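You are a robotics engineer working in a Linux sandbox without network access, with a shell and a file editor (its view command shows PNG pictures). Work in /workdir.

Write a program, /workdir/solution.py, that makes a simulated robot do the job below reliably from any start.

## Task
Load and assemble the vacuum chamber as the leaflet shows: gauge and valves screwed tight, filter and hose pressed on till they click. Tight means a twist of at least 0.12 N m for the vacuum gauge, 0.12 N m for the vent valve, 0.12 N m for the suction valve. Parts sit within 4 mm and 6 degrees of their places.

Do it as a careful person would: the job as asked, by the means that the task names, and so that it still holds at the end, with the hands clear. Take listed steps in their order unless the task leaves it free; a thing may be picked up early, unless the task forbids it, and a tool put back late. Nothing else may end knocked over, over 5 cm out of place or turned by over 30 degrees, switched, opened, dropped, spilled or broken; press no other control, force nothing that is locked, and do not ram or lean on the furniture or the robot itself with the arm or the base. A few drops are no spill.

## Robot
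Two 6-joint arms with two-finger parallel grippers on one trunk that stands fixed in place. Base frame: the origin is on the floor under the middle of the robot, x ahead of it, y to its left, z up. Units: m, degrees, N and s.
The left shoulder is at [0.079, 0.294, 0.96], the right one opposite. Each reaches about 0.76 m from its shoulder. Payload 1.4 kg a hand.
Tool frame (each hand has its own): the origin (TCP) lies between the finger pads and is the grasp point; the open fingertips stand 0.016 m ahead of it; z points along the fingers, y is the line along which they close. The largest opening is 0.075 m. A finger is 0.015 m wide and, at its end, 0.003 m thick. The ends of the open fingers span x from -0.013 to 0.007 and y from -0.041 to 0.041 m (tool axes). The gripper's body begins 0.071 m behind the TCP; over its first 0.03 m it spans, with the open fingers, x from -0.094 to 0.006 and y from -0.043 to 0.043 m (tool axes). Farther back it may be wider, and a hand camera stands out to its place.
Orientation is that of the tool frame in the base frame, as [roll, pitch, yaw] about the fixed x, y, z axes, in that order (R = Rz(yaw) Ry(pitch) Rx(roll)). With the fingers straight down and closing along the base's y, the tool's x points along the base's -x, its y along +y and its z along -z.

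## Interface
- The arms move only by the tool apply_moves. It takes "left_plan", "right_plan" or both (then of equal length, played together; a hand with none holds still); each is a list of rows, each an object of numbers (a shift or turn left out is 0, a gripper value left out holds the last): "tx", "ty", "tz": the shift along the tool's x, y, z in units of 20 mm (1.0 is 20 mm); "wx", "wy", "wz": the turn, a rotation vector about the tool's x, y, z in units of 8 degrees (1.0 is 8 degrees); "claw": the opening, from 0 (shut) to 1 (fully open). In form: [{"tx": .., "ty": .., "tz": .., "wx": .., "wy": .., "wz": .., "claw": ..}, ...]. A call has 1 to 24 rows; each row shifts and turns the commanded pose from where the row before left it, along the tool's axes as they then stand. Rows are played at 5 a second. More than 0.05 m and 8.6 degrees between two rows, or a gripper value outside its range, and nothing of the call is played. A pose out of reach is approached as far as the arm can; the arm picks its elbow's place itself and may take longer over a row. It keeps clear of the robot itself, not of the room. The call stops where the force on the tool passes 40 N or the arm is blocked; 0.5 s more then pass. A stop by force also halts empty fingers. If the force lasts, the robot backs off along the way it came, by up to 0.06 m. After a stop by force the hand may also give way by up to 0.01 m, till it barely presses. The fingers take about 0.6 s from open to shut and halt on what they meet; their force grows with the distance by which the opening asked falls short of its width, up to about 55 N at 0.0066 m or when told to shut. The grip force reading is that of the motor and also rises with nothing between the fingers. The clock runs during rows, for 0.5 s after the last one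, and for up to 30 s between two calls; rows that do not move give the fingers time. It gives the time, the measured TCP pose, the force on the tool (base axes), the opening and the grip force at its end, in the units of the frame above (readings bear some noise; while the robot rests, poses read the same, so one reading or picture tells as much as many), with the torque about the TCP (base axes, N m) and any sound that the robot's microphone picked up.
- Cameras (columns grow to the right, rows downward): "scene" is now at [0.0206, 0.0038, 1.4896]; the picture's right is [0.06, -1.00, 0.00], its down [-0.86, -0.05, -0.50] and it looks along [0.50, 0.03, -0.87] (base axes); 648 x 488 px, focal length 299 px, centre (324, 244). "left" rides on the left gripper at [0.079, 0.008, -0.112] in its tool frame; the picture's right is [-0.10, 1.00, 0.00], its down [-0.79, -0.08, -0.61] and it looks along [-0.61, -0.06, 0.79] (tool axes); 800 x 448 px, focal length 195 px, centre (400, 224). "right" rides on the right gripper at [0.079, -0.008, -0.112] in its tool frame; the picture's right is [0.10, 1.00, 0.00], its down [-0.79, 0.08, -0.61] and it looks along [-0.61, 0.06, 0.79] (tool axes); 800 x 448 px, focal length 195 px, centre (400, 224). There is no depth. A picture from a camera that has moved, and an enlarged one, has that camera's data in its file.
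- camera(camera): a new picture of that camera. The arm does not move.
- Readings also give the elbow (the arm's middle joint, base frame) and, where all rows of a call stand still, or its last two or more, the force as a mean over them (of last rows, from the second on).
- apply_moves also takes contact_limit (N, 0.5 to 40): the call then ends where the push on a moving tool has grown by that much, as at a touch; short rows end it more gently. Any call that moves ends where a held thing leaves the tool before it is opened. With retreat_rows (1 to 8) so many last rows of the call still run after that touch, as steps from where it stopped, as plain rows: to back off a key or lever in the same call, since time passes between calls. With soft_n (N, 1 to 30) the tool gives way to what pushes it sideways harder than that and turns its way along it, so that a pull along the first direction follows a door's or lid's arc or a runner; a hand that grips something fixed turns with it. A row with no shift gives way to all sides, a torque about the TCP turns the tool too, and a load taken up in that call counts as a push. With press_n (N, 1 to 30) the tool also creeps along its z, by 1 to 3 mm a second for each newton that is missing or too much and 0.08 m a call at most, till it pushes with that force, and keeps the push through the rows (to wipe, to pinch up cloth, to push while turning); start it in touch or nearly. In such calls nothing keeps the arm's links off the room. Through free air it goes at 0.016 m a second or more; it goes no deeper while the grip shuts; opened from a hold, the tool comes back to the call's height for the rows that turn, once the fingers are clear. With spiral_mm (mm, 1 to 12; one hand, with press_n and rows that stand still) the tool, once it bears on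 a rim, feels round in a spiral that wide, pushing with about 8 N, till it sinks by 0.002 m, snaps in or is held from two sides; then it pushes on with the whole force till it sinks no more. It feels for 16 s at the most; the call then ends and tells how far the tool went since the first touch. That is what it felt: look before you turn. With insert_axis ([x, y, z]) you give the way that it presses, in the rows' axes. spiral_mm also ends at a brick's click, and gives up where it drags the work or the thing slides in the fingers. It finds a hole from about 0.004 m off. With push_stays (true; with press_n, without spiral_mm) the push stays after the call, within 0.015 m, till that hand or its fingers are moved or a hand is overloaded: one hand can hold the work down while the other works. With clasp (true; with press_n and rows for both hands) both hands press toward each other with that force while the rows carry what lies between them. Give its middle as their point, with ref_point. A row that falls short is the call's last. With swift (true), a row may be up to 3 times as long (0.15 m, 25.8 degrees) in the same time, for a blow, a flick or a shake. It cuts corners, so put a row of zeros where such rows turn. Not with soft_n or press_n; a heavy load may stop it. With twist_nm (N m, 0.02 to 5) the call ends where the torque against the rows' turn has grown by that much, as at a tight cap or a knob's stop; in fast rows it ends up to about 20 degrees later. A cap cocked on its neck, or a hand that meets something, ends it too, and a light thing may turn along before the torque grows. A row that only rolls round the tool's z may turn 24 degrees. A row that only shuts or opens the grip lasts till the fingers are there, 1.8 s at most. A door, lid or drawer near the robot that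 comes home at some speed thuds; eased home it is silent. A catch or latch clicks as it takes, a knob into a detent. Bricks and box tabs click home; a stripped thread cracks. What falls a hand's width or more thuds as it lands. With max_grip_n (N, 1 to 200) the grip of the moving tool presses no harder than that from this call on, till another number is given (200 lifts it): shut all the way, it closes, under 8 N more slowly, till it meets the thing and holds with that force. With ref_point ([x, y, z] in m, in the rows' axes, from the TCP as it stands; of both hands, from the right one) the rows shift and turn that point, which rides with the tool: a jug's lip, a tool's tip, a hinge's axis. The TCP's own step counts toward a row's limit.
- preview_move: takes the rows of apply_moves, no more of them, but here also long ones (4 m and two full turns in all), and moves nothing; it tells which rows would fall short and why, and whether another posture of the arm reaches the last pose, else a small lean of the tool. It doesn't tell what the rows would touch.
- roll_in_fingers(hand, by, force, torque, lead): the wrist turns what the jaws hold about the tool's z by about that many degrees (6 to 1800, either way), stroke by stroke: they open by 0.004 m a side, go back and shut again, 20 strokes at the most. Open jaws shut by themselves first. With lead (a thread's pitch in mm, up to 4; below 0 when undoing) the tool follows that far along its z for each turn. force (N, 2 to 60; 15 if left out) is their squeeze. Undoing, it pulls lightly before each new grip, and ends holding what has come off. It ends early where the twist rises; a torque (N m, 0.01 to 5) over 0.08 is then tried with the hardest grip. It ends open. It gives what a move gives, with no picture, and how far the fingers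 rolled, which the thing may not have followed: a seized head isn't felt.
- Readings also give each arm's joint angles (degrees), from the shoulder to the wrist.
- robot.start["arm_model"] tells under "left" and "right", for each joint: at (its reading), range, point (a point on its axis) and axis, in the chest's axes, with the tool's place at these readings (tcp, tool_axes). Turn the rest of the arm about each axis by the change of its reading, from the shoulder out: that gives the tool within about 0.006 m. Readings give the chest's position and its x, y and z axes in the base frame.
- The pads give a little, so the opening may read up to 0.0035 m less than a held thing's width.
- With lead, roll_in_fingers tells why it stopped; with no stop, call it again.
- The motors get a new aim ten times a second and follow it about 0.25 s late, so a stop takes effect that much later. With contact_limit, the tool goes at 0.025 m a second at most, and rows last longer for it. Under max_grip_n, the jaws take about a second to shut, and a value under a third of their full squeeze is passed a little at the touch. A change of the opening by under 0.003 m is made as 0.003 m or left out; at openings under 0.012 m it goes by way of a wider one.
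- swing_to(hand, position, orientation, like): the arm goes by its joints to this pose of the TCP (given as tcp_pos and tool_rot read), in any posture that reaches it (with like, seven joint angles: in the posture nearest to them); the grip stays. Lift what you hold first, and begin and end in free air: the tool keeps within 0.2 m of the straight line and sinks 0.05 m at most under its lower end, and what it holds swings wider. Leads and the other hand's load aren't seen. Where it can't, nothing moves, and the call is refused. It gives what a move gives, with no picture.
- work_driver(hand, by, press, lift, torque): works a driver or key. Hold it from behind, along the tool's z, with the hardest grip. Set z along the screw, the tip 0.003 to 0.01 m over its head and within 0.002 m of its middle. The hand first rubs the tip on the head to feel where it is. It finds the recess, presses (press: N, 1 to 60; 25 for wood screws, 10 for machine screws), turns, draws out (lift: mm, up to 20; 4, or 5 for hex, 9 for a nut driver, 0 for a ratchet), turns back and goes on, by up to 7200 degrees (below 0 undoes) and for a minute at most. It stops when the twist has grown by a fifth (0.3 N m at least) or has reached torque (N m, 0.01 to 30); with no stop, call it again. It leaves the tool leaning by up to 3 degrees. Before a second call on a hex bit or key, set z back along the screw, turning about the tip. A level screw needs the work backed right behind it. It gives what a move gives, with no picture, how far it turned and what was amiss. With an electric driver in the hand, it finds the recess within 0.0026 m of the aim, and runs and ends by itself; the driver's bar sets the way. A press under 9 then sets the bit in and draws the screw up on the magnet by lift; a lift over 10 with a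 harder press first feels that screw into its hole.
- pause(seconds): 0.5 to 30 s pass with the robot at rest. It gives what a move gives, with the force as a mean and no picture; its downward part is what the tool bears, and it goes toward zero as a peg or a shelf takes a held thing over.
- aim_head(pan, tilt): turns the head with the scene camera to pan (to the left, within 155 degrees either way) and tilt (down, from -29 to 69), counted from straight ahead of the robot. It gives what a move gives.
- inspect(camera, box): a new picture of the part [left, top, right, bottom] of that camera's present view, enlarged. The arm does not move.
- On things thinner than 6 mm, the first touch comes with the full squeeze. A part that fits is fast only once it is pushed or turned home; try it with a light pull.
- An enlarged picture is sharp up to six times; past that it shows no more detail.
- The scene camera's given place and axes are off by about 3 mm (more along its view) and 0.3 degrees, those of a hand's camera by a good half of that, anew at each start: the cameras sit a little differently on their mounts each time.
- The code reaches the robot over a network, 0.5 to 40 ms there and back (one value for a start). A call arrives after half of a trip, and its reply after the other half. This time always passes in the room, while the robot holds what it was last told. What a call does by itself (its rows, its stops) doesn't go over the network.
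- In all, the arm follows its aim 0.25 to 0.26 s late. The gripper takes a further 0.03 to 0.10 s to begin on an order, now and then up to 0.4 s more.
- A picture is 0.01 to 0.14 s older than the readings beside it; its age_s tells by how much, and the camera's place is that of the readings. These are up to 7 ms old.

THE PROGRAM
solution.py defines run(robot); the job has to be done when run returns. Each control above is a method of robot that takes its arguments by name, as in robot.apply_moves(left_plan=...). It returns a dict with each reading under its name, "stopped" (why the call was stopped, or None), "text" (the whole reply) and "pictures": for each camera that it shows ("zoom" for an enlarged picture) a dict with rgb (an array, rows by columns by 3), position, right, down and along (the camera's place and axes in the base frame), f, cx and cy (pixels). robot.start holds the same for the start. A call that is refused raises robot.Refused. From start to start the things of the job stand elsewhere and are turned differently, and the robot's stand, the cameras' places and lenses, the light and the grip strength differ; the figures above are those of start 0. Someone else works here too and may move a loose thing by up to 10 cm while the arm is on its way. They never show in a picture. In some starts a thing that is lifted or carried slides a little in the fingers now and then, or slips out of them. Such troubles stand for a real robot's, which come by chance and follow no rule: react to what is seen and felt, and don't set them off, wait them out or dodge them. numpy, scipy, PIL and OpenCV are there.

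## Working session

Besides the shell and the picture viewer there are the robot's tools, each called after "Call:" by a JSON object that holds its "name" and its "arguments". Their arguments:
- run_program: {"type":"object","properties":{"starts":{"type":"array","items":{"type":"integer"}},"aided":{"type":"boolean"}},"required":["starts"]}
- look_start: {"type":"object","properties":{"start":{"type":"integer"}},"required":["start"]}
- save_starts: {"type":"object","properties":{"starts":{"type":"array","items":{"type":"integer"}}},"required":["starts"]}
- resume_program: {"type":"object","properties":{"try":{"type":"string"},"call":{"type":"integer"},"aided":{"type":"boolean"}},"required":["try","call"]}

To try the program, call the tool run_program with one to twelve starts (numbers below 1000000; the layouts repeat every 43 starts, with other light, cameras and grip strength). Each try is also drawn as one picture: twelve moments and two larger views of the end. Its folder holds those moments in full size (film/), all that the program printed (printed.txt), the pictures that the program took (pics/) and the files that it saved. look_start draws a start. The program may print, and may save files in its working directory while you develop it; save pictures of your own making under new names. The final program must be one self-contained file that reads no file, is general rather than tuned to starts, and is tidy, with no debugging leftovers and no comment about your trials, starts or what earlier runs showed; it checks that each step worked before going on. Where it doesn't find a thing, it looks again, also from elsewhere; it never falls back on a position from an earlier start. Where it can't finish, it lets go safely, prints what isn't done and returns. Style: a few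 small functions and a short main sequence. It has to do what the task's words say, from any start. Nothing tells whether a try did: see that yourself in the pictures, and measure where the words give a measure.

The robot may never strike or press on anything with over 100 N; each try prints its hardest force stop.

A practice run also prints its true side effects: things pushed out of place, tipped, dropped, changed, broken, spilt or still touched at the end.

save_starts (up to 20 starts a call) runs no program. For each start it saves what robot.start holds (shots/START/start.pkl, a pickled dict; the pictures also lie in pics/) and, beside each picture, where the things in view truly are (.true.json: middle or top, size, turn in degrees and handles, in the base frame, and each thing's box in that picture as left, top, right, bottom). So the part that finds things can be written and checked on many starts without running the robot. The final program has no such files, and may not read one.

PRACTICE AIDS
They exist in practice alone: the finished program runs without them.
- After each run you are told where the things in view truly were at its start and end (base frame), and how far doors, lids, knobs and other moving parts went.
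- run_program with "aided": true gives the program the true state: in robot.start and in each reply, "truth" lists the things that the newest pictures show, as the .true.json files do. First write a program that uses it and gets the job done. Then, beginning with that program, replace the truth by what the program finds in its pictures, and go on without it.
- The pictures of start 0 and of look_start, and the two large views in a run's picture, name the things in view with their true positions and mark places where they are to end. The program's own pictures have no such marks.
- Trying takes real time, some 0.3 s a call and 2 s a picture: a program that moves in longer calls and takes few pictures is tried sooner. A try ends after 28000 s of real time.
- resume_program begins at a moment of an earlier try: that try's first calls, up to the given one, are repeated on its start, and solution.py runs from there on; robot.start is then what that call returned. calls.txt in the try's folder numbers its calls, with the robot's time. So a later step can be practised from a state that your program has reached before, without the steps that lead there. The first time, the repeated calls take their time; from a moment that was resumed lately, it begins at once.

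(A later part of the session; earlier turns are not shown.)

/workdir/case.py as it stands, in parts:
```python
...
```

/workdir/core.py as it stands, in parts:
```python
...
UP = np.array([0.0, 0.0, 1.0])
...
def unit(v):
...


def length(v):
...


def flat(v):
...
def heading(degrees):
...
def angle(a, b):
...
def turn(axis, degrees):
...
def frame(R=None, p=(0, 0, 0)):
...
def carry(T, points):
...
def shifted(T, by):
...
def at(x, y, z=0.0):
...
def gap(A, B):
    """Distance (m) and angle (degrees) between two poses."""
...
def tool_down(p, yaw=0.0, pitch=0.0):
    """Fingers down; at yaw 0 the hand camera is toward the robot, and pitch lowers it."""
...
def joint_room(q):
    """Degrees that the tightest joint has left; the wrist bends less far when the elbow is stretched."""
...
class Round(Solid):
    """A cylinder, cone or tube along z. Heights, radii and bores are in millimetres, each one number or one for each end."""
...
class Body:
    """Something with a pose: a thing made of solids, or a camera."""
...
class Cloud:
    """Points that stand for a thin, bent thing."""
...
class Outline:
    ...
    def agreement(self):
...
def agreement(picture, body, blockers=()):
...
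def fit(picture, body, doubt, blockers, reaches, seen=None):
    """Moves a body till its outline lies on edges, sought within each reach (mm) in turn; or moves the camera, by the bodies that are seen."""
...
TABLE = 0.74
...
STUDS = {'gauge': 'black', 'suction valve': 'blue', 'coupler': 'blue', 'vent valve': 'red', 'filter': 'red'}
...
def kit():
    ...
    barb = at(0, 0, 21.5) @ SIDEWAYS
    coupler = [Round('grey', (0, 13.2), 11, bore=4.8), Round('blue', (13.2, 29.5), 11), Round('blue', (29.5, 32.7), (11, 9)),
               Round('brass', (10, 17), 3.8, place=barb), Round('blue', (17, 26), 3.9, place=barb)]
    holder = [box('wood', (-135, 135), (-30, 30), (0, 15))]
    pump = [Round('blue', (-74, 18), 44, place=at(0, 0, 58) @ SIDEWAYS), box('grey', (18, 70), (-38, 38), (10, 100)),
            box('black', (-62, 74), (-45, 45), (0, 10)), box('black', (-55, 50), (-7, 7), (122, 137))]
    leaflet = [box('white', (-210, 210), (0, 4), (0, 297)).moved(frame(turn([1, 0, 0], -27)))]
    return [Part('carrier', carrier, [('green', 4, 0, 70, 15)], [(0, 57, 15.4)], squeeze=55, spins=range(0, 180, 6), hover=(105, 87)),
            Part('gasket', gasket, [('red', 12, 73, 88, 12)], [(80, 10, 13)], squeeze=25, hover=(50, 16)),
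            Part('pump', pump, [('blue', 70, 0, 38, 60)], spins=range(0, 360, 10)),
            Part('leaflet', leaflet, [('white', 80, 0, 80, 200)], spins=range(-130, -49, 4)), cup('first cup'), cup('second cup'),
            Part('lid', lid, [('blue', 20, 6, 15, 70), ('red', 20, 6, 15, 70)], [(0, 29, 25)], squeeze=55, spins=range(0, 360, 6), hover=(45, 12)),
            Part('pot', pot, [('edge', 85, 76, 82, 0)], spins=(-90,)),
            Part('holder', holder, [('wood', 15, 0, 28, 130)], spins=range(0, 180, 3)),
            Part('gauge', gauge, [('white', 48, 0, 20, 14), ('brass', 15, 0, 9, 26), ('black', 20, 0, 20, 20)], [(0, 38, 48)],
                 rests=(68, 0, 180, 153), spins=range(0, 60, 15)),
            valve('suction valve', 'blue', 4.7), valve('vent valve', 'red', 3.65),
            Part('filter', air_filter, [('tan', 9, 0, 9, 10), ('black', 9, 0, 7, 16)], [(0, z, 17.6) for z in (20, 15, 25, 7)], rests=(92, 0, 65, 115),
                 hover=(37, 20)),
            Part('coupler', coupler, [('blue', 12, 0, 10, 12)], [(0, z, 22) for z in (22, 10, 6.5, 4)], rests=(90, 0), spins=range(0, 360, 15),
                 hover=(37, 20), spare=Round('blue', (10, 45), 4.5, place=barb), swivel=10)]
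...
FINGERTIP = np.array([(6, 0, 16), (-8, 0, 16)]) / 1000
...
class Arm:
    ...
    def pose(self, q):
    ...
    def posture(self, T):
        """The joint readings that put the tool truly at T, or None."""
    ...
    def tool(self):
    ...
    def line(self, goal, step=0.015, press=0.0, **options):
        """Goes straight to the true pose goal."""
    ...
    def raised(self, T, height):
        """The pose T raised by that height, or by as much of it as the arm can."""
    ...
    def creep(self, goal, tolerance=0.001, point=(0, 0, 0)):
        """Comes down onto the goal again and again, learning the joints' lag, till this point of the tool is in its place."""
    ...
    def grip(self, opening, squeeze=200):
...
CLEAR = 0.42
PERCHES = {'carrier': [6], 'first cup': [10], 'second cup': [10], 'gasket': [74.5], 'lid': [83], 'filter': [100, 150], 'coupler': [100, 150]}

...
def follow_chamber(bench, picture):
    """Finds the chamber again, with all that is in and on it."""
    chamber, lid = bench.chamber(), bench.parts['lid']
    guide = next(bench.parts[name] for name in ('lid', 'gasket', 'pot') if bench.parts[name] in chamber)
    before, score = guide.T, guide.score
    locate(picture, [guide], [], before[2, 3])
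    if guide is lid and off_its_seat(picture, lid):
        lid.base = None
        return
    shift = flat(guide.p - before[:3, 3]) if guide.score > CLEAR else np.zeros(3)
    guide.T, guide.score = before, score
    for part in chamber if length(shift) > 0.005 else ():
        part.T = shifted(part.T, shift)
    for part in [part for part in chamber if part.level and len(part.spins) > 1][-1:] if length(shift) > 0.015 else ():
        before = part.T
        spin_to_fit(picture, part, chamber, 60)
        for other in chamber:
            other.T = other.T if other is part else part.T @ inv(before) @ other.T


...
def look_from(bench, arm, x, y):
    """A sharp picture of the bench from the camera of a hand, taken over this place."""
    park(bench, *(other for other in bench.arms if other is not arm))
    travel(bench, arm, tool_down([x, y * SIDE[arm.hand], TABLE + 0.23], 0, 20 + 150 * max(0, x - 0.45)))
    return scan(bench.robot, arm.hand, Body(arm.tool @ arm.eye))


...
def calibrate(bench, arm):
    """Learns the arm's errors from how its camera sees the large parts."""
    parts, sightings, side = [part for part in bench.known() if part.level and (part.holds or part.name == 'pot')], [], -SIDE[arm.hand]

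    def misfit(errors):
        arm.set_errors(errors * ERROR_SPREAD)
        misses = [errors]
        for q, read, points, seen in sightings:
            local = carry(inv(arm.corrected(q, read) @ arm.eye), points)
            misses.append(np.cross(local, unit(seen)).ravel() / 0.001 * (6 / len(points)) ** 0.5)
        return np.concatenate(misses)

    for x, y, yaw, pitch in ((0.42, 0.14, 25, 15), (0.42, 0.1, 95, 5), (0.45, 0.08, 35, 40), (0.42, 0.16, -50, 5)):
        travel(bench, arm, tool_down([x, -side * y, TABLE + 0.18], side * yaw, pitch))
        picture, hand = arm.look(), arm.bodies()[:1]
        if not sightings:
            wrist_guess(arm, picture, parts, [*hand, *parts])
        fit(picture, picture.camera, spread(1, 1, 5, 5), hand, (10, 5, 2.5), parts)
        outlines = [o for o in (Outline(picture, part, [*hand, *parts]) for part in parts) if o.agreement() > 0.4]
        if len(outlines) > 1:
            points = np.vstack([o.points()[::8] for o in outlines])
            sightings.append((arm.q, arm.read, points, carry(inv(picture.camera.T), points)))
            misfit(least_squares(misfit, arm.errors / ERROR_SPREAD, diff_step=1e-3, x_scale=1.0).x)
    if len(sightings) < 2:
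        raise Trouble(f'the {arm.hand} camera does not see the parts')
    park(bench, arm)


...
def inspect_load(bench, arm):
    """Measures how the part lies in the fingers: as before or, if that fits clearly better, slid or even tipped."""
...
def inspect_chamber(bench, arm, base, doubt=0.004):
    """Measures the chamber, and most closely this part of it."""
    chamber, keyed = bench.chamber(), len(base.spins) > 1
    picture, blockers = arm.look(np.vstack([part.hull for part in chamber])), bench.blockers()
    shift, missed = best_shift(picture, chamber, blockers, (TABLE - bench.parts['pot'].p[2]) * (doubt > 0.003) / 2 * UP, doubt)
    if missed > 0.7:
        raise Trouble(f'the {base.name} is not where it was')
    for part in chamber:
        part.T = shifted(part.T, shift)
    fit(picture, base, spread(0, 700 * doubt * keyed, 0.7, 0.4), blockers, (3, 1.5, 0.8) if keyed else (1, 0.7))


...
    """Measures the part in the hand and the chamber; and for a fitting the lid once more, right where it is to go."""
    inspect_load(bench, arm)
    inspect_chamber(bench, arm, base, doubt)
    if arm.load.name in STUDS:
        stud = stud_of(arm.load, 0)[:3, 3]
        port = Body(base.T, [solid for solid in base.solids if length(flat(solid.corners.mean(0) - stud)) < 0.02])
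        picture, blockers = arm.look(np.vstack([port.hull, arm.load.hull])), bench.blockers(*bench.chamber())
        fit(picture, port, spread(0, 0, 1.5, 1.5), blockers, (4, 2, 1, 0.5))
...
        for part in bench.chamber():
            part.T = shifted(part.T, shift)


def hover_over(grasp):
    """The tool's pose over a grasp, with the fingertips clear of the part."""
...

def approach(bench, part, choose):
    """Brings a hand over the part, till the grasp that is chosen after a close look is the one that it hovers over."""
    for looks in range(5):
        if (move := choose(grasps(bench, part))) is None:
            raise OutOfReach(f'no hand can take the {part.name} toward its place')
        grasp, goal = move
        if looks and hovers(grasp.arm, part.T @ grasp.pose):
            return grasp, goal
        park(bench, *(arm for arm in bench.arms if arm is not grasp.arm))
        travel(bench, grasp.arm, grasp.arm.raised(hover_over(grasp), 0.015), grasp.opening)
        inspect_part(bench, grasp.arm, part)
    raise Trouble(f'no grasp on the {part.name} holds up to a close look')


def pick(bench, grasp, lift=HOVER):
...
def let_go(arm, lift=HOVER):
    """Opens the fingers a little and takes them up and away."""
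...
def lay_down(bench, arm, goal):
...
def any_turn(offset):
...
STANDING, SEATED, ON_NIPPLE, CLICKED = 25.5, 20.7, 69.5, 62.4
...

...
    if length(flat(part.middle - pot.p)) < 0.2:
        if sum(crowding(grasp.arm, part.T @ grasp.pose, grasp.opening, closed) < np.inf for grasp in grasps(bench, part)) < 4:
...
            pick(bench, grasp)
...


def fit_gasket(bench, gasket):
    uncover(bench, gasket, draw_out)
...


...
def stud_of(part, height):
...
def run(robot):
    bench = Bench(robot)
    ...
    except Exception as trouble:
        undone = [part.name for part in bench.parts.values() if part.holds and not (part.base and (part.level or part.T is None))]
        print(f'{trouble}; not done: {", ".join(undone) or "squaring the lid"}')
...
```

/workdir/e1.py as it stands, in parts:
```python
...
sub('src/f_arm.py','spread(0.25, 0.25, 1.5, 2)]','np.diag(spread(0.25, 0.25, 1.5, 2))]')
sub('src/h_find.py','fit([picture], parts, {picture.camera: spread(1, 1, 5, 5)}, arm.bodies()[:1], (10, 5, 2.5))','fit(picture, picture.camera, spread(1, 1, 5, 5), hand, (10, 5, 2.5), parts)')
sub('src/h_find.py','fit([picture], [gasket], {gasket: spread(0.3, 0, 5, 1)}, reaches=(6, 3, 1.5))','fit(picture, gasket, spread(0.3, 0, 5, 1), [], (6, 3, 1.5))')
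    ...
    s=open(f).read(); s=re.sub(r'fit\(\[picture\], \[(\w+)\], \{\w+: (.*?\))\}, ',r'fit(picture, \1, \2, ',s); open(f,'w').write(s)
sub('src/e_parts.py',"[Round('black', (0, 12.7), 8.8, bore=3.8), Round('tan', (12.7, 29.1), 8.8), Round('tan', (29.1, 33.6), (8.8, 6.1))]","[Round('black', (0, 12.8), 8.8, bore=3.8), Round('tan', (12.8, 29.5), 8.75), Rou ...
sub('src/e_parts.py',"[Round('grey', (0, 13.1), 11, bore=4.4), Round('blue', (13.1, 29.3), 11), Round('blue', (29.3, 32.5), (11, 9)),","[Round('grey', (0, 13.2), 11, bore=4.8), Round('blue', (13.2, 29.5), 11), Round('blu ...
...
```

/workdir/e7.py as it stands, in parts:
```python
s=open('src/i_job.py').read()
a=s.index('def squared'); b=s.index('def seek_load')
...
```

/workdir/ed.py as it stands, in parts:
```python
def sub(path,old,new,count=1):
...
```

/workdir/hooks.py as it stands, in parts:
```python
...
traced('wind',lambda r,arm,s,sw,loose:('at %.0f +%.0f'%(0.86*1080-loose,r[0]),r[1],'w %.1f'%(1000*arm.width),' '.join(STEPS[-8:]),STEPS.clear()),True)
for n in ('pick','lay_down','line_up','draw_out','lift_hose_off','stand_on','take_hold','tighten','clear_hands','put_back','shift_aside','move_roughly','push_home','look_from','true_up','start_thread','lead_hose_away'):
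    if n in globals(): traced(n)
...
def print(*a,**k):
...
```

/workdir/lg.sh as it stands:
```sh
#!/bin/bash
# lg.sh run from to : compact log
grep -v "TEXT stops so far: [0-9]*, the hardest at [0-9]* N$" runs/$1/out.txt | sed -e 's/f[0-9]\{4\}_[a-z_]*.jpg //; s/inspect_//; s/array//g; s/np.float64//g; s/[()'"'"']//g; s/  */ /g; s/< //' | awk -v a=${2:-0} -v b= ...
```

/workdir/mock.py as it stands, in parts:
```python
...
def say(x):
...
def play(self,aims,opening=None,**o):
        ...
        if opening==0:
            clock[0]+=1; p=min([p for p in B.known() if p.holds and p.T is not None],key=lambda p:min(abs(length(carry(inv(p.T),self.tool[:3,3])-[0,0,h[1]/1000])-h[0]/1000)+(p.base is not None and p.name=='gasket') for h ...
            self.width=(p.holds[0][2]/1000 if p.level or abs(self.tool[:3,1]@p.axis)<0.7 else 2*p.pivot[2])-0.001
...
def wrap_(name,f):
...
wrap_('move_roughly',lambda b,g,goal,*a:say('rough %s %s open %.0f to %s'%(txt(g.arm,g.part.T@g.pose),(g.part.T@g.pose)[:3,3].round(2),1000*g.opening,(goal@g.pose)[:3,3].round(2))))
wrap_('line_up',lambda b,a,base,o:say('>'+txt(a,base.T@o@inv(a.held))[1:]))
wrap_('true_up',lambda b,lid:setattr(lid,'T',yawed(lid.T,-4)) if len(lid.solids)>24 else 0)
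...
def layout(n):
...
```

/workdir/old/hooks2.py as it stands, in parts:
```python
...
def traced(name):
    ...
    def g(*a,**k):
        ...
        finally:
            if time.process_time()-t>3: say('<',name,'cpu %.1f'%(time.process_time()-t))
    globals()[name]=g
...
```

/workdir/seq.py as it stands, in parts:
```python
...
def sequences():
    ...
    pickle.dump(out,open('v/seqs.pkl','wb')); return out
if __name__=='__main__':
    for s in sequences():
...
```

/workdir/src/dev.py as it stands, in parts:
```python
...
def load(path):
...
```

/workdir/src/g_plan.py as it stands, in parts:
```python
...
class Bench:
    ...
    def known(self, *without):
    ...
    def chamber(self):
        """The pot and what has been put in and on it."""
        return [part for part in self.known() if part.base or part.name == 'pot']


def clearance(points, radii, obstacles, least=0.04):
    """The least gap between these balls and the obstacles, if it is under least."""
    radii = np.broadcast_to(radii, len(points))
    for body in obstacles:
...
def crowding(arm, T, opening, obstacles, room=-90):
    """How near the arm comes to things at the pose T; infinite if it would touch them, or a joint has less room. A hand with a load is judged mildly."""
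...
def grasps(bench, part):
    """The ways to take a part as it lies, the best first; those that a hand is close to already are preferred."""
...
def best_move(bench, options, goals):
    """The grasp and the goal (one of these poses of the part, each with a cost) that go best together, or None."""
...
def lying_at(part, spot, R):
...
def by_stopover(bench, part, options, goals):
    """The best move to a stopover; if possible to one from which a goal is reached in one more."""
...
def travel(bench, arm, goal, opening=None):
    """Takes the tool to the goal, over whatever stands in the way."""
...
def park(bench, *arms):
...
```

```bash
cd /workdir && cat lq.sh; for s in 035_start1 035_start10 034_start5; do echo == $s; n=$(grep -n "fingers missed the gasket" runs/$s/out.txt | head -1 | cut -d: -f1); sed -n "$((n-14)),$((n+16))p" runs/$s/out.txt | cut -c1-210; done
```

```text
#!/bin/bash
W=${W:-170} ./lg.sh $@ | sed -e 's/, 0\.0\b//g; s/TEXT.*: the force.*/STOP/; s/ tilt 0\/0,//' | grep -v "TypeError\|search $\|> pick\|> approach\|> clear_hands\|> stand_on"
== 035_start1
[126 313s]  < inspect_chamber right carrier ('f0126_base_carrier.jpg [0.48, 0.74, 0.39]', '[9.9 1.9 4.5] tilt 0/0', 'yaw 88.7/-91.0', 'rel [-41.2  -0.3  18.9]')
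[128 317s]  < inspect_load right ('f0128_load_second_cup.jpg [0.54]', '[8.8 0.2 4.5] tilt 1/1', 'w 43.2')
[129 317s]  < inspect_chamber right carrier ('f0129_base_carrier.jpg [0.38, 0.83, 0.38]', '[9.  1.2 3. ] tilt 0/0', 'yaw 88.7/-91.0', 'rel [-41.4  -0.8  24.6]')
[134 324s]  < inspect_chamber right carrier ('f0134_base_carrier.jpg [0.59, 0.8, 0.49]', '[9.  3.  1.7] tilt 0/0', 'yaw 89.4/-91.0', None)
[135 324s] < sits right second cup carrier (True, 'f0135_sits_second_cup.jpg [0.5]', '[8.5 2.8 1.4] tilt 0/0', array([ 0.8, -0.7,  0. ]))
[135 324s] DONE second cup
[146 330s]  < search 
[146 330s] < survey gask 7 pump ? leaf 3 lid 7 pot 9 hold 9 gaug 7 suct 6 vent 8 filt 7 coup 11
[146 330s] STATE 146 gasket
[146 330s] > approach gasket
[148 359s]  < inspect_part left gasket ('f0148_part_gasket.jpg [0.75]', '[2.3 2.7 2.7] tilt 1/0')
[148 359s] < approach gasket left [516. 336. 760.] pitch 10 yaw 30 cost 1.6 open 37 hold [-41.1  68.7  16.9] -> left [442.  78. 833.] pitch 10 yaw 50
[148 359s] > pick
[151 367s]  < inspect_part left gasket ('f0151_part_gasket.jpg [0.74]', '[1.8 2.6 2.9] tilt 1/0')
[153 374s]  TROUBLE in pick the fingers missed the gasket
[153 374s] > clear_hands
[166 382s]  < search 
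[166 382s] < survey gask 7 pump ? leaf 3 lid 7 pot 9 hold 9 gaug 7 suct 6 vent 8 filt 7 coup 11
[166 382s] STATE 166 gasket
[166 382s] > approach gasket
[168 411s]  < inspect_part left gasket ('f0168_part_gasket.jpg [0.74]', '[3.2 2.9 2. ] tilt 1/0')
[168 411s] < approach gasket left [582. 342. 759.] pitch 10 yaw -15 cost 1.6 open 37 hold [19.5 77.6 16.9] -> left [496. 106. 833.] pitch 10 yaw 5
[168 411s] > pick
[171 419s]  < inspect_part left gasket ('f0171_part_gasket.jpg [0.75]', '[4.  4.7 2. ] tilt 1/0')
[175 425s]  < inspect_load left ('f0175_load_gasket.jpg [0.76]', '[5.  4.  1.7] tilt 0/1', 'w 12.2')
[175 425s] > line_up left pot
[177 429s]  < inspect_load left ('f0177_load_gasket.jpg [0.73]', '[ 5.5 -1.1  4. ] tilt 2/3', 'w 12.2')
[178 429s]  < inspect_chamber left pot ('f0178_base_pot.jpg [0.47, 0.46, 0.73, 0.72]', '[ 8.2 -1.6  5.7] tilt 0/0', 'yaw -90.5/-91.0', 'rel [-30.   42.8 110. ]')
[181 437s]  < inspect_load left ('f0181_load_gasket.jpg [0.75]', '[ 4.8 -0.7  2.3] tilt 1/1', 'w 11.9')
[182 437s]  < inspect_chamber left pot ('f0182_base_pot.jpg [0.49, 0.53, 0.79, 0.83]', '[ 6.6 -0.7  5.6] tilt 0/0', 'yaw -90.5/-91.0', 'rel [ 1.   2.1 90.4]')
[184 441s]  < inspect_load left ('f0184_load_gasket.jpg [0.75]', '[ 4.6 -0.1  3.2] tilt 0/1', 'w 11.9')
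== 035_start10
[113 282s] < sits right second cup carrier (True, 'f0113_sits_second_cup.jpg [0.86]', '[ 1.6 -1.6  2.6] tilt 0/0', array([-1.5,  0.4,  0. ]))
[113 282s] DONE second cup
[123 287s]  < search 
[123 287s]  < search suction valve 0.37 [-5.1  0.7  3.9] tilt 98/91
[123 287s]  < search vent valve 0.34 [ 2.7  7.1 -0.1] tilt 91/90
[123 287s] < survey gask 6 pump ? leaf 9 lid 6 pot 2 hold 7 gaug 6 suct 5 vent 7 filt 6 coup 10
[123 287s] STATE 123 gasket
[123 287s] > draw_out gasket
[123 287s]  > approach gasket
[126 324s]   < inspect_part left gasket ('f0126_part_gasket.jpg [0.75]', '[ 5.8 -4.2  0.5] tilt 0/0')
[128 330s]   < inspect_part left gasket ('f0128_part_gasket.jpg [0.75]', '[ 2.3 -2.9  0.8] tilt 0/0')
[128 330s]  < approach gasket left [470. 198. 757.] pitch 0 yaw -0 cost 1.6 open 37 hold [-0. 80. 17.] -> left [291. 196. 757.] pitch 0 yaw -0
[128 330s]  > pick
[130 335s]   < inspect_part left gasket ('f0130_part_gasket.jpg [0.75]', '[ 1.2 -4.7  0.8] tilt 0/0')
[132 342s]   TROUBLE in pick the fingers missed the gasket
[132 342s]  TROUBLE in draw_out the fingers missed the gasket
[132 342s] > clear_hands
[145 350s]  < search 
[145 350s]  < search suction valve 0.37 [-5.1  0.8  3.7] tilt 97/91
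[145 350s]  < search vent valve 0.35 [ 2.7  7.2 -0. ] tilt 91/90
[145 350s] < survey gask 5 pump ? leaf 9 lid 6 pot 2 hold 7 gaug 6 suct 5 vent 7 filt 6 coup 10
[145 350s] STATE 145 gasket
[145 350s] > draw_out gasket
[145 350s]  > approach gasket
[147 385s]   < inspect_part left gasket ('f0147_part_gasket.jpg [0.77]', '[ 1.1 -4.5  0.6] tilt 0/0')
[147 385s]  < approach gasket left [508. 185. 758.] pitch 0 yaw -30 cost 1.6 open 37 hold [40.  69.3 17. ] -> left [365. 146. 757.] pitch 0 yaw -30
[147 385s]  > pick
[149 390s]   < inspect_part left gasket ('f0149_part_gasket.jpg [0.76]', '[ 2.5 -3.2  1. ] tilt 0/0')
[153 395s]   < inspect_load left ('f0153_load_gasket.jpg [0.76]', '[ 1.3 -2.3  0.6] tilt 0/0', 'w 12.9')
[168 408s]  < search 
[168 408s]  < search suction valve 0.37 [-5.1  1.   4. ] tilt 98/91
== 034_start5
[146 319s] > draw_out gasket
[146 319s]  > approach gasket
[148 345s]   < inspect_part left gasket ('f0148_part_gasket.jpg [0.75]', '[-4.2  0.8 -0. ] tilt 0/0')
[148 345s]  < approach gasket left [511. 173. 757.] pitch -0 yaw -75 cost 1.6 open 37 hold [77.3 20.7 17. ] -> left [452. 172. 757.] pitch 0 yaw -75
[148 345s]  > pick
[151 354s]   < inspect_part left gasket ('f0151_part_gasket.jpg [0.73]', '[-3.8  1.9  0.2] tilt 0/0')
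[155 359s]   < inspect_load left ('f0155_load_gasket.jpg [0.76]', '[-3.9  2.   0.1] tilt 1/0', 'w 12.1')
[170 371s]  < search 
[170 371s] < survey gask 3 pump ? leaf 17 lid 4 pot 5 hold 4 gaug 8 suct 5 vent 6 filt 6 coup 10
[170 371s] > approach gasket
[173 398s]  < inspect_part left gasket ('f0173_part_gasket.jpg [0.75]', '[-3.3  1.   0.7] tilt 0/0')
[173 398s] < approach gasket left [459. 152. 757.] pitch 10 yaw -90 cost 1.7 open 37 hold [80.   1.2 16.9] -> left [423.   8. 831.] pitch 10 yaw -10
[173 398s] > pick
[176 406s]  < inspect_part left gasket ('f0176_part_gasket.jpg [0.74]', '[-4.4  1.7  0.5] tilt 0/0')
[178 414s]  TROUBLE in pick the fingers missed the gasket
[178 414s] > clear_hands
[191 423s]  < search 
[191 423s] < survey gask 2 pump ? leaf 17 lid 4 pot 5 hold 4 gaug 8 suct 5 vent 6 filt 6 coup 10
[191 423s] STATE 191 gasket
[191 423s] > approach gasket
[194 452s]  < inspect_part left gasket ('f0194_part_gasket.jpg [0.76]', '[-3.1  0.4  0.3] tilt 0/0')
[194 452s] < approach gasket left [446. 112. 759.] pitch 10 yaw -120 cost 1.7 open 37 hold [ 70.1 -38.6  18.9] -> left [422.   8. 833.] pitch 10 yaw -10
[194 452s] > pick
[197 460s]  < inspect_part left gasket ('f0197_part_gasket.jpg [0.75]', '[-2.6  1.2  0.3] tilt 0/0')
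[201 467s]  < inspect_load left ('f0201_load_gasket.jpg [0.72]', '[-4.1  1.1 -1. ] tilt 0/0', 'w 12.5')
[201 467s] > line_up left pot
[204 473s]  < inspect_load left ('f0204_load_gasket.jpg [0.77]', '[-5.6 -2.8  0.3] tilt 0/1', 'w 12.5')
[205 473s]  < inspect_chamber left pot ('f0205_base_pot.jpg [0.57, 0.48, 0.58, 0.73]', '[-5.2 -3.2  3.5] tilt 0/0', 'yaw -90.0/93.0', 'rel [-17.5  50.7 122.5]')
[211 492s]  < inspect_load left ('f0211_load_gasket.jpg [0.77]', '[-5.6 -1.8  1.8] tilt 1/1', 'w 12.5')
[212 492s]  < inspect_chamber left pot ('f0212_base_pot.jpg [0.48, 0.6, 0.84, 0.86]', '[-5.2 -1.9  4.7] tilt 0/0', 'yaw -90.0/93.0', 'rel [ 1.  -0.4 90.9]')
[214 496s]  < inspect_load left ('f0214_load_gasket.jpg [0.78]', '[-6.7 -2.2  0.9] tilt 0/0', 'w 12.5')
```

```bash
cd /workdir && sed -n '150,156p;170,176p' runs/035_start1/calls.txt; sed -n '129,135p;148,154p' runs/035_start10/calls.txt; sed -n '175,180p;196,201p' runs/034_start5/calls.txt; ls runs/035_start1 | grep -v "^case\|^f0\|^state"; sed -n 1,30p src/dev.py; grep -c TEXT runs/035*/out.txt; grep -h TEXT runs/03[45]*/out.txt | sed 's/.*TEXT//; s/[0-9.]\+/N/g' | sort | uniq -c | sort -rn | head -20
```

```text
150 367.4 s apply_moves
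151 367.4 s inspect
152 369.1 s apply_moves
153 374.9 s apply_moves
154 375.8 s apply_moves
155 376.9 s apply_moves
156 378.6 s apply_moves
170 419.6 s apply_moves
171 419.7 s inspect
172 421.4 s apply_moves
173 423.7 s apply_moves
174 425.2 s apply_moves
175 425.3 s inspect
176 429.1 s apply_moves
129 335.3 s apply_moves
130 335.4 s inspect
131 337.1 s apply_moves
132 342.9 s apply_moves
133 343.6 s apply_moves
134 344.8 s apply_moves
135 346.7 s apply_moves
148 390.2 s apply_moves
149 390.2 s inspect
150 392.1 s apply_moves
151 394.2 s apply_moves
152 395.1 s apply_moves
153 395.1 s inspect
154 399.7 s apply_moves
175 406.7 s apply_moves
176 406.7 s inspect
177 408.7 s apply_moves
178 414.5 s apply_moves
179 415.2 s apply_moves
180 416.4 s apply_moves
196 460.4 s apply_moves
197 460.5 s inspect
198 462.5 s apply_moves
199 464.6 s apply_moves
200 467.0 s apply_moves
201 467.0 s inspect
calls.txt
film
film.png
log.pkl
out.txt
pics
printed.txt
solution.py
"""development helpers: logging proxy"""
import pickle, time, numpy as np
np.set_printoptions(precision=4,suppress=True,linewidth=170)
class Log:
    def __init__(self, robot):
        self._r=robot; self.start=robot.start; self.Refused=robot.Refused; self.n=0; self.npic=0
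        self.f=open('log.pkl','wb'); self.tag=''; self.t=0; self.truth=robot.start.get('truth') or []; self.peak=''
        self._dump('start',{},robot.start)
    def _dump(self,name,k,r):
        c={a:b for a,b in r.items() if a!='pictures'}
        c['pictures']={a:{x:y for x,y in b.items() if x!='rgb'} for a,b in r.get('pictures',{}).items()}
        pickle.dump(dict(n=self.n,call=name,args=k,reply=c,npic=self.npic,tag=self.tag,real=time.time()),self.f); self.f.flush()
    def __getattr__(self,name):
        fn=getattr(self._r,name)
        def call(**k):
            r=fn(**k); self.n+=1; self.last=r; self.t=r.get('time_s',self.t)
            if r.get('pictures') and r.get('truth'): self.truth=r['truth']+[t for t in self.truth if t['name'] not in [u['name'] for u in r['truth']]]
            if name=='apply_moves' and len(k.get('left_plan',k.get('right_plan')))>3:
                h='left' if 'left_plan' in k else 'right'; self.peak='F %s M %s'%(r[h+'_wrist_force'],r[h+'_moment'])
            if r.get('pictures'): self.npic+=1
            self._dump(name,k,r); return r
        return call
def load(path):
    out=[]
    with open(path+'/log.pkl','rb') as f:
        while True:
            try: out.append(pickle.load(f))
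            except EOFError: return out
def pics(path,upto=1e9,since=0):
    import cv2,glob
runs/035_start1/out.txt:38
runs/035_start10/out.txt:31
runs/035_start15/out.txt:3
runs/035_start19/out.txt:1
runs/035_start2/out.txt:8
runs/035_start26/out.txt:3
runs/035_start31/out.txt:2
runs/035_start6/out.txt:5
runs/035_start64/out.txt:2
     67  stops so far: N
     10  stopped in row N (right hand): the force on the tool changed by as much as was asked; the commanded pose now lies on the row's line, as far along as the tool go
      9  stopped in row N (left hand): the force on the tool changed by as much as was asked; the commanded pose now lies on the row's line, as far along as the tool go
      8  stopped in row N (right hand): the force on the tool changed by as much as was asked; the commanded pose now lies on the row's line, as far along as the tool g
      8  heard: snap
      5  stopped in row N (right hand): the held thing left the tool; the commanded pose is now the measured one
      1  the right wrist leant on something, up to N N | stopped in row N (right hand): the force on the tool changed by as much as was asked; the commanded pose now l
      1  the right forearm leant on something, up to N N
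      1  stops so far: N, the hardest at N N | stopped in row N (right hand): the force on the tool passed its limit at N N (the readings are from after the stop); th
      1  stops so far: N | stopped in row N (left hand): the force on the tool changed by as much as was asked; the commanded pose now lies on the row's line, as far alo
      1  stops so far: N | stopped in row N (left hand): the arm was blocked; the commanded pose is now the measured one
      1  stops so far: N | stopped in row N (left hand): the arm was blocked (hand on something outside); the commanded pose is now the measured one
      1  stopped in row N (left hand): the held thing left the tool; the commanded pose is now the measured one
      1  stopped in row N (left hand): the force on the tool changed by as much as was asked; the commanded pose now lies on the row's line, as far along as the tool got
      1  left hand out of reach, approached as far as the arm can: row N (row N: the arm can't take that pose from this posture; short by N m and N degrees)
      1  heard: thud, thud
      1  heard: thud | stops so far: N
      1  heard: thud
      1  heard: snap | stops so far: N | stopped in row N (right hand): the arm was blocked; the commanded pose is now the measured one
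      1  heard: snap | stops so far: N
```

```bash
cd /workdir && python - <<'E'
import sys; sys.path.insert(0,'src'); import dev, numpy as np
for run,a,b in (('035_start1',151,155),('035_start10',130,134),('034_start5',176,180),('035_start1',171,174)):
    L=dev.load('runs/'+run)
    for e in L[a:b+1]:
        r=e['reply']; k=dict(e['args']); p=k.pop('left_plan',None)
        print(run,e['n'],e['call'],p and (len(p),p[-1].get('claw')),k if p else '',r.get('time_s'),r.get('left_tcp_pos'),r.get('left_width'),r.get('left_grip_force'),r.get('left_wrist_force'),r.get('stopped'))
# all grips
import glob
for f in sorted(glob.glob('runs/03[45]_start*')):
    L=dev.load(f); out=[]
    for p,e in zip(L,L[1:]):
        k=e['args']
        for h in ('left','right'):
            if h+'_plan' in k and k[h+'_plan'][-1].get('claw')==0 and 'time_s' in p['reply'] and e['reply']['time_s']-p['reply']['time_s']>2.9: out.append((e['n'],k.get('max_grip_n'),round(e['reply']['time_s']-p['reply']['time_s'],1),p['reply'].get(h+'_width'),e['reply'][h+'_width'],e['reply'][h+'_grip_force']))
    print(f,out)
E
```

```text
035_start1 151 inspect None  None None None None None None
035_start1 152 apply_moves (5, 0.49333333333333335) {'contact_limit': 12} 369.1 [0.5118, 0.3343, 0.7578] 0.0367 0.0 [0.3, 1.1, 1.7] None
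035_start1 153 apply_moves (2, 0.0) {'max_grip_n': 25} 374.9 [0.513, 0.3347, 0.7579] 0.0181 22.2 [0.6, 0.2, 3.7] None
035_start1 154 apply_moves (1, None) {} 375.8 [0.5131, 0.3369, 0.7592] 0.0178 23.7 [2.7, -1.2, 2.5] None
035_start1 155 apply_moves (2, 0.39733333333333337) {'max_grip_n': 200} 376.9 [0.5135, 0.3369, 0.7599] 0.0297 0.0 [-2.9, -0.3, 0.9] None
035_start10 130 inspect None  None None None None None None
035_start10 131 apply_moves (5, 0.49333333333333335) {'contact_limit': 12} 337.1 [0.4664, 0.1973, 0.761] 0.0369 0.7 [1.0, 1.1, 2.4] None
035_start10 132 apply_moves (2, 0.0) {'max_grip_n': 25} 342.9 [0.466, 0.1988, 0.7597] 0.0171 24.8 [-1.9, 0.5, 4.0] None
035_start10 133 apply_moves (1, None) {} 343.6 [0.4651, 0.2003, 0.7612] 0.0171 24.3 [-1.9, 1.6, 0.1] None
035_start10 134 apply_moves (2, 0.388) {'max_grip_n': 200} 344.8 [0.4667, 0.2, 0.761] 0.0293 0.0 [0.7, 0.5, -0.7] None
034_start5 176 inspect None  None None None None None None
034_start5 177 apply_moves (6, 0.49333333333333335) {'contact_limit': 12} 408.7 [0.4629, 0.1561, 0.7564] 0.0371 0.2 [0.3, 0.4, 4.5] None
034_start5 178 apply_moves (2, 0.0) {'max_grip_n': 25} 414.5 [0.4607, 0.1561, 0.7564] 0.0187 21.8 [1.2, -0.8, 3.7] None
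034_start5 179 apply_moves (1, None) {} 415.2 [0.461, 0.1565, 0.7566] 0.0187 21.5 [-1.1, 0.6, 0.4] None
034_start5 180 apply_moves (2, 0.4093333333333334) {'max_grip_n': 200} 416.4 [0.4631, 0.1562, 0.7566] 0.0308 0.0 [0.0, -0.4, 0.4] None
035_start1 171 inspect None  None None None None None None
035_start1 172 apply_moves (5, 0.49333333333333335) {'contact_limit': 12} 421.4 [0.5778, 0.3426, 0.7585] 0.0367 0.0 [0.4, -0.5, 2.8] None
035_start1 173 apply_moves (2, 0.0) {'max_grip_n': 25} 423.7 [0.5787, 0.3431, 0.758] 0.0122 21.0 [-7.6, -1.1, 1.6] None
035_start1 174 apply_moves (5, None) {} 425.2 [0.5769, 0.3425, 0.7929] 0.0122 20.5 [-3.0, -0.7, -2.3] None
runs/034_start13 []
runs/034_start14 [(125, 25, 3.6, 0.0372, 0.0126, 22.3), (148, 25, 3.2, 0.0366, 0.0123, 21.0)]
runs/034_start20 [(74, 10, 3.4, 0.067, 0.0428, 12.2)]
runs/034_start21 [(85, 10, 3.0, 0.067, 0.0428, 12.1), (102, 10, 3.0, 0.0668, 0.043, 11.9), (118, 10, 3.2, 0.067, 0.043, 12.5), (135, 10, 3.0, 0.067, 0.0432, 11.7)]
runs/034_start25 []
runs/034_start3 []
runs/034_start5 [(129, 25, 5.1, 0.0371, 0.0148, 21.5), (178, 25, 5.8, 0.0371, 0.0187, 21.8), (995, 20, 3.4, 0.0417, 0.0066, 30.2)]
runs/034_start7 [(174, 10, 3.2, 0.069, 0.0423, 12.3)]
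runs/035_start1 [(115, 10, 3.0, 0.0691, 0.0432, 12.0), (153, 25, 5.8, 0.0367, 0.0181, 22.2)]
runs/035_start10 [(66, 10, 3.0, 0.0699, 0.0437, 10.2), (132, 25, 5.8, 0.0369, 0.0171, 24.8)]
runs/035_start15 []
runs/035_start19 []
runs/035_start2 []
runs/035_start26 [(68, 10, 3.5, 0.0669, 0.0428, 10.7)]
runs/035_start31 [(35, 20, 5.7, 0.0317, 0.0, 7.8), (188, 10, 3.2, 0.0696, 0.043, 11.2)]
runs/035_start6 [(89, 10, 3.3, 0.0693, 0.0429, 11.5)]
runs/035_start64 [(82, 10, 3.3, 0.067, 0.0422, 12.3)]
```

```bash
cd /workdir && python - <<'E'
import json,glob,numpy as np
for n in range(32):
    d={}
    for f in glob.glob('shots/%d/pics/*.true.json'%n):
        T=json.load(open(f)); T=T if isinstance(T,list) else T.get('things',T)
        d.update({t['name']:t for t in T})
    if 'chamber pot' not in d: print(n,'no pot'); continue
    c=lambda t:np.array(t.get('centre',t.get('middle')))
    p=c(d['chamber pot']); miss=[k for k in ('vacuum gauge','vent valve','suction valve','air filter','hose coupler') if k not in d]
    print(n,p[:2].round(2),*['%s %s t%s'%(k[:9],((c(t)-p)[:2]*1000).round(),t.get('tilt')) for k,t in d.items() if k in ('vacuum gauge','vent valve','suction valve','air filter','hose coupler','silicone cup') and np.linalg.norm((c(t)-p)[:2])<0.17 and c(t)[0]>p[0]+0.03],'unseen',miss)
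E
grep -h "suction valve" runs/032_start17/*.txt | head -5
```

```text
0 [0.44 0.03] unseen []
1 [0.5  0.02] unseen []
2 [ 0.36 -0.06] suction v [150.  -7.] t91 unseen []
3 [0.38 0.02] vent valv [144.   4.] t91 unseen []
4 [0.38 0.07] unseen []
5 [ 0.41 -0.08] hose coup [144.  79.] t90 unseen []
6 [ 0.39 -0.08] vacuum ga [132.  19.] t0 unseen []
7 [0.41 0.13] unseen []
8 [0.48 0.02] silicone  [118.  36.] t0 suction v [  50. -117.] t91 unseen []
9 [0.45 0.04] unseen []
10 [ 0.36 -0.09] vacuum ga [137.  18.] t0 unseen []
11 [0.44 0.07] unseen []
12 [0.45 0.12] vacuum ga [150.   7.] t0 unseen []
13 [0.42 0.02] unseen []
14 [0.38 0.12] vacuum ga [128. -31.] t0 unseen []
15 [ 0.34 -0.06] unseen []
16 [ 0.38 -0.  ] unseen []
17 [0.47 0.04] suction v [124. -13.] t91 unseen []
18 [0.47 0.04] vent valv [134. -78.] t91 unseen []
19 [0.42 0.12] vacuum ga [134. -25.] t0 vent valv [  45. -125.] t91 hose coup [125.  99.] t90 unseen []
20 [0.35 0.01] air filte [  72. -151.] t93 unseen []
21 [0.5  0.03] unseen []
22 [0.46 0.04] unseen []
23 [0.51 0.03] unseen []
24 [ 0.36 -0.07] unseen []
25 [0.49 0.09] air filte [121. -86.] t92 unseen []
26 [ 0.45 -0.07] unseen []
27 [0.46 0.05] suction v [109. -35.] t91 unseen []
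28 [0.44 0.  ] unseen []
29 [0.44 0.02] unseen []
30 [0.42 0.09] vent valv [135.  48.] t91 unseen []
31 [ 0.38 -0.08] suction v [154.  18.] t91 unseen ['air filter']
```

```bash
cd /workdir && cat > dbg2.py <<'E'
from mock import *
import mock, core
def strain2(arm,T,height=0.03):
    if T[2,2]>-0.3 or T[2,0]<-0.8 or abs(T[2,1])>0.65 or joint_room(q:=arm.posture(T))<3: return np.inf
    over=arm.posture(shifted(T,height*UP)); room=min(joint_room(q),joint_room(over))
    return np.inf if room<3 or q[2]<31 else 1
def sn(bench,part,point,rolls):
    found,obstacles=[],bench.obstacles(part,bench.hose)
    for yaw,pitch,roll,arm in product(range(0,360,10),range(-40,51,10),rolls,bench.arms):
        T=tool_down(point,yaw,pitch)@frame(turn([1,0,0],roll))
        T=shifted(T,T[:3,2]*(TABLE+0.001+abs(roll)/4000-carry(T,FINGERTIP)[:,2].min())/T[2,2])
        if strain2(arm,T)<np.inf and crowding(arm,T,0.032,obstacles)<np.inf:
            o=next((o for o in (0.032,0.042,0.054,0.068) if crowding(arm,T,o,[part])<0.5),None)
            if o and crowding(arm,T,o,obstacles)<np.inf: found.append((arm.hand[0],yaw,pitch,roll,o))
    return found
b=mock.B=layout(17); P=b.parts
for n in P:
    if n not in ('pot','pump','leaflet','holder','suction valve'): P[n].T=None
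b.hose=Cloud([]); v=P['suction valve']; p0=P['pot'].T
for pot,rel in (((0.47,0.04),(0.124,-0.013)),((0.46,0.05),(0.109,-0.035)),((0.5,0.03),(0.125,0.02)))[int(sys.argv[1])::2]:
  for yaw in range(0,180,45):
    P['pot'].T=frame(p0[:3,:3],(*pot,TABLE)); v.T=lying_at(v,np.r_[np.add(pot,rel),0],turn(UP,yaw)@turn([0,1,0],91))
    if clearance(carry(v.T,v.skin),0,[P['pot']])<0: continue
    row=[len(grasps(b,v))]+[len(sn(b,v,v.middle,r)) for r in ((0,11,-11),(22,-22),(33,-33))]
    g=[]
    for way in (90,135,180,225,270):
        P['pot'].T=frame(p0[:3,:3],np.r_[pot,TABLE]+0.04*heading(way)); g.append(len(grasps(b,v)))
    print(pot,rel,yaw,row,'pot moved',g,flush=True)
E
(python dbg2.py 0 > v/a.txt 2>&1 & python dbg2.py 1 > v/b.txt 2>&1; wait); cat v/a.txt v/b.txt
```

```text
(0.47, 0.04) (0.124, -0.013) 0 [0, 0, 0, 0] pot moved [0, 2, 10, 4, 0]
(0.47, 0.04) (0.124, -0.013) 45 [0, 0, 0, 0] pot moved [3, 7, 5, 0, 0]
(0.47, 0.04) (0.124, -0.013) 90 [0, 0, 0, 0] pot moved [5, 9, 35, 23, 2]
(0.47, 0.04) (0.124, -0.013) 135 [0, 0, 0, 0] pot moved [0, 0, 1, 4, 0]
(0.5, 0.03) (0.125, 0.02) 0 [0, 0, 0, 0] pot moved [0, 2, 0, 0, 0]
(0.5, 0.03) (0.125, 0.02) 45 [0, 0, 0, 0] pot moved [0, 0, 0, 1, 0]
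(0.5, 0.03) (0.125, 0.02) 90 [1, 0, 0, 0] pot moved [0, 8, 17, 17, 11]
(0.5, 0.03) (0.125, 0.02) 135 [0, 0, 0, 0] pot moved [0, 0, 3, 5, 0]
(0.46, 0.05) (0.109, -0.035) 0 [0, 0, 0, 0] pot moved [0, 0, 7, 9, 0]
(0.46, 0.05) (0.109, -0.035) 45 [0, 0, 0, 0] pot moved [6, 17, 10, 1, 0]
(0.46, 0.05) (0.109, -0.035) 90 [1, 0, 0, 0] pot moved [7, 14, 22, 9, 0]
(0.46, 0.05) (0.109, -0.035) 135 [0, 0, 0, 0] pot moved [6, 4, 0, 0, 0]
```

```bash
cd /workdir && python - <<'E'
from ed import sub
sub('src/g_plan.py','''        return [part for part in self.known() if part.base or part.name == 'pot']
''','''        return [part for part in self.known() if part.base or part.name == 'pot']

    def shift_chamber(self, shift):
        for part in self.chamber():
            part.T = shifted(part.T, shift)
''')
sub('src/i_job.py','''    for part in chamber:
        part.T = shifted(part.T, shift)
    fit(picture, base''','''    bench.shift_chamber(shift)
    fit(picture, base''')
sub('src/i_job.py','''        shift = (port.p - base.p) * (agreement(picture, port, blockers) > 0.35)
        for part in bench.chamber():
            part.T = shifted(part.T, shift)
''','''        bench.shift_chamber((port.p - base.p) * (agreement(picture, port, blockers) > 0.35))
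''')
sub('src/h_find.py','''    for part in chamber if length(shift) > 0.005 else ():
        part.T = shifted(part.T, shift)
''','''    bench.shift_chamber(shift * (length(shift) > 0.005))
''')
sub('src/h_find.py',"PERCHES = {'carrier'","PERCHES = {'pot': [], 'carrier'")
sub('src/h_find.py',"if part.level and (part.holds or part.name == 'pot')]","if part.level and part.holds]")
sub('src/e_parts.py',"[('edge', 85, 76, 82, 0)], spins=(-90,))","[('edge', 85, 76, 82, 0)], [(78.5, 85, 3)], spins=(-90,))")
sub('src/e_parts.py',"[(80, 10, 13)]","[(80, 19.5, 13)]")
sub('src/k_main.py',"[part.name for part in bench.parts.values() if part.holds and not (part.base and (part.level or part.T is None))]","[name for name, part in bench.parts.items() if part.holds and name != 'pot' and not (part.base and (part.level or part.T is None))]")
s=open('src/j_steps.py').read()
a=s.index('def bring_forward'); b=s.index('def fit_gasket')
s=s[:a]+'''def draw_pot_off(bench, part):
    """Draws the pot four centimetres, by its rim, if that lets a hand get at a part behind it."""
    pot, moves, others = bench.parts['pot'], [], bench.obstacles(*bench.chamber(), bench.table, bench.hose)
    options = grasps(bench, pot)
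    for way in map(heading, range(90, 271, 45)):
        in_line = [grasp for grasp in options if abs(way @ unit(flat(carry(pot.T, grasp.pose[:3, 3]) - pot.p))) > 0.9]
        bench.shift_chamber(0.04 * way)
        if clearance(carry(pot.T, pot.skin), 0, others) > 0.008 and (move := best_move(bench, in_line, [(pot.T, 0)])):
            moves.append((len(grasps(bench, part)), move[0], way))
        bench.shift_chamber(-0.04 * way)
    count, grasp, way = max(moves, key=lambda move: move[0], default=(0, None, None))
    if count > len(grasps(bench, part)):
        arm, pot.origin = grasp.arm, pot.T
        hover(bench, grasp)
        inspect_chamber(bench, arm, pot)
        arm.creep(hover_over(grasp), 0.002)
        arm.line(pot.T @ grasp.pose, 0.005)
        arm.grip(0, 40)
        before = arm.tool
        arm.line(shifted(before, 0.04 * way), 0.003)
        bench.shift_chamber(flat(arm.tool[:3, 3] - before[:3, 3]))
        let_go(arm, 0.06)
        inspect_chamber(bench, arm, pot)


def bring_forward(bench, part):
    """Moves a fitting to a stopover while that can be done, if the closed chamber would be in the way of taking it."""
    pot = bench.parts['pot']
    closed = [Body(pot.T, [Round('grey', (74, 100), 87), Round('grey', (100, 150), 72)])]
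    if length(flat(part.middle - pot.p)) > 0.2:
        return
    options = grasps(bench, part)
    if len(options) < 3 and pot.origin is None and not bench.parts['gasket'].base:
        draw_pot_off(bench, part)
    if sum(crowding(grasp.arm, part.T @ grasp.pose, grasp.opening, closed) < np.inf for grasp in options) < 4:
        goals = [(pot.T @ at(0, 0, 83) @ offset, cost) for offset, cost in any_turn(stud_of(part, STANDING))]
        grasp, goal = approach(bench, part, lambda options: by_stopover(bench, part, options, goals))
        pick(bench, grasp)
        lay_down(bench, grasp.arm, goal)


'''+s[b:]
open('src/j_steps.py','w').write(s)
sub('src/i_job.py','''def approach(bench''','''def hover(bench, grasp):
    park(bench, *(arm for arm in bench.arms if arm is not grasp.arm))
    travel(bench, grasp.arm, grasp.arm.raised(hover_over(grasp), 0.015), grasp.opening)


def approach(bench''')
sub('src/i_job.py','''        park(bench, *(arm for arm in bench.arms if arm is not grasp.arm))
        travel(bench, grasp.arm, grasp.arm.raised(hover_over(grasp), 0.015), grasp.opening)
        inspect_part''','''        hover(bench, grasp)
        inspect_part''')
sub('src/i_job.py','''    park(bench, *(other for other in bench.arms if other is not arm))
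    travel(bench, arm, hover_over(grasp), grasp.opening)
''','''    hover(bench, grasp)
''')
sub('hooks.py',"'lead_hose_away'):","'lead_hose_away','draw_pot_off'):")
sub('mock.py',"wrap_('line_up'","wrap_('draw_pot_off',lambda b,p:say('POT'))\nwrap_('line_up'")
sub('mock.py',"for p in B.known() if p.holds and","for p in B.known() if p.holds and p.name!='pot' and")
E
python build.py; UPTO=gasket python mock.py 17 & UPTO=gasket python mock.py 25; wait; sed -n '/^def inspect_chamber/,/^def inspect_place/p' core.py
```

```text
25 34s/124s |carr l+20 >+20 |firs l+10 >+10 |seco l-10 >-10 ~gaug ~suct ~vent ~filt POT rough r+40 [ 0.6  -0.01  0.76] open 54 to [0.36 0.18 0.76] SHIFTED
17 52s/154s |carr HOSE rough l-20 [0.37 0.31 0.76] open 32 to [0.4  0.39 0.76] l+20 >+20 |firs l+10 >+10 |seco l-10 >-10 ~gaug ~suct POT r+39 _ ~vent ~filt
def inspect_chamber(bench, arm, base, doubt=0.004):
    """Measures the chamber, and most closely this part of it."""
    chamber, keyed = bench.chamber(), len(base.spins) > 1
    picture, blockers = arm.look(np.vstack([part.hull for part in chamber])), bench.blockers()
    shift, missed = best_shift(picture, chamber, blockers, (TABLE - bench.parts['pot'].p[2]) * (doubt > 0.003) / 2 * UP, doubt)
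    if missed > 0.7:
        raise Trouble(f'the {base.name} is not where it was')
    bench.shift_chamber(shift)
    fit(picture, base, spread(0, 700 * doubt * keyed, 0.7, 0.4), blockers, (3, 1.5, 0.8) if keyed else (1, 0.7))


def inspect_place(bench, arm, base, doubt=0.004):
```

```bash
cd /workdir && cat > bench2.py <<'E'
"""level parts: new inspect_load against the logged result"""
from seq import *
import time,re
from multiprocessing import Pool
def upgrade(B):
    new={p.name:p for p in kit()}
    for n,p in B.parts.items():
        for k,v in vars(new[n]).items(): vars(p).setdefault(k,v)
def replay(s):
    cv2.setNumThreads(1); out=[]; state=None
    for e,nxt in zip(s[:4],s[1:5]+[None]):
        name,B,a,k,pics,truth=load(e['f']); upgrade(B); arm=a[1]; p=arm.load
        if state: arm.held,p.sharp=state
        else: p.sharp=np.inf
        t0=time.process_time()
        try: core.inspect_load(B,arm); ok=1
        except Trouble: ok=0
        state=arm.held,p.sharp
        d=gap(arm.held,nxt['held']) if nxt else (np.nan,np.nan)
        out.append((e['f'][6:].replace('_start',':')[:17],p.name,ok,time.process_time()-t0,abs(angle(p.axis,UP)-e['t']['tilt']) if e['t'] else np.nan,d[0]*1000,d[1]))
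    return out
if __name__=='__main__':
    S=[s for s in sequences() if s[0]['name'] not in STUDS and '035' in s[0]['f']]
    with Pool(2) as P: R=sum(P.map(replay,S,1),[])
    for name in sorted({r[1] for r in R}):
        X=np.array([r[2:] for r in R if r[1]==name],float); print(name,len(X),'ok',X[:,0].mean(),'cpu %.1f'%X[:,1].mean(),'tilt err/dpos/dang p50,90,100',np.nanpercentile(X[:,2:],[50,90,100],axis=0).T.round(1).tolist())
    print([r for r in R if not r[2] or r[4]>3 or r[5]>2.5])
E
time python bench2.py
```

```text
carrier 38 ok 1.0 cpu 0.2 tilt err/dpos/dang p50,90,100 [[0.4, 0.9, 1.9], [0.0, 0.0, 0.0], [0.0, 0.1, 0.1]]
first cup 37 ok 1.0 cpu 0.2 tilt err/dpos/dang p50,90,100 [[0.5, 0.9, 1.0], [0.0, 0.2, 0.5], [0.0, 0.1, 0.3]]
gasket 32 ok 1.0 cpu 0.2 tilt err/dpos/dang p50,90,100 [[0.5, 0.9, 1.1], [0.0, 0.0, 0.1], [0.0, 0.0, 0.0]]
lid 50 ok 1.0 cpu 0.4 tilt err/dpos/dang p50,90,100 [[0.5, 1.4, 2.0], [0.0, 0.0, 0.1], [0.0, 0.0, 0.1]]
second cup 33 ok 1.0 cpu 0.3 tilt err/dpos/dang p50,90,100 [[0.4, 0.9, 1.6], [0.0, 0.6, 2.6], [0.0, 0.3, 1.1]]
[('35:31/case_0245_i', 'second cup', 1, 0.17006384999999824, 0.047134813291846434, 2.601748238352642, np.float64(1.1424650228184137))]
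real	0m44.533s
user	1m25.321s
sys	0m0.762s
```

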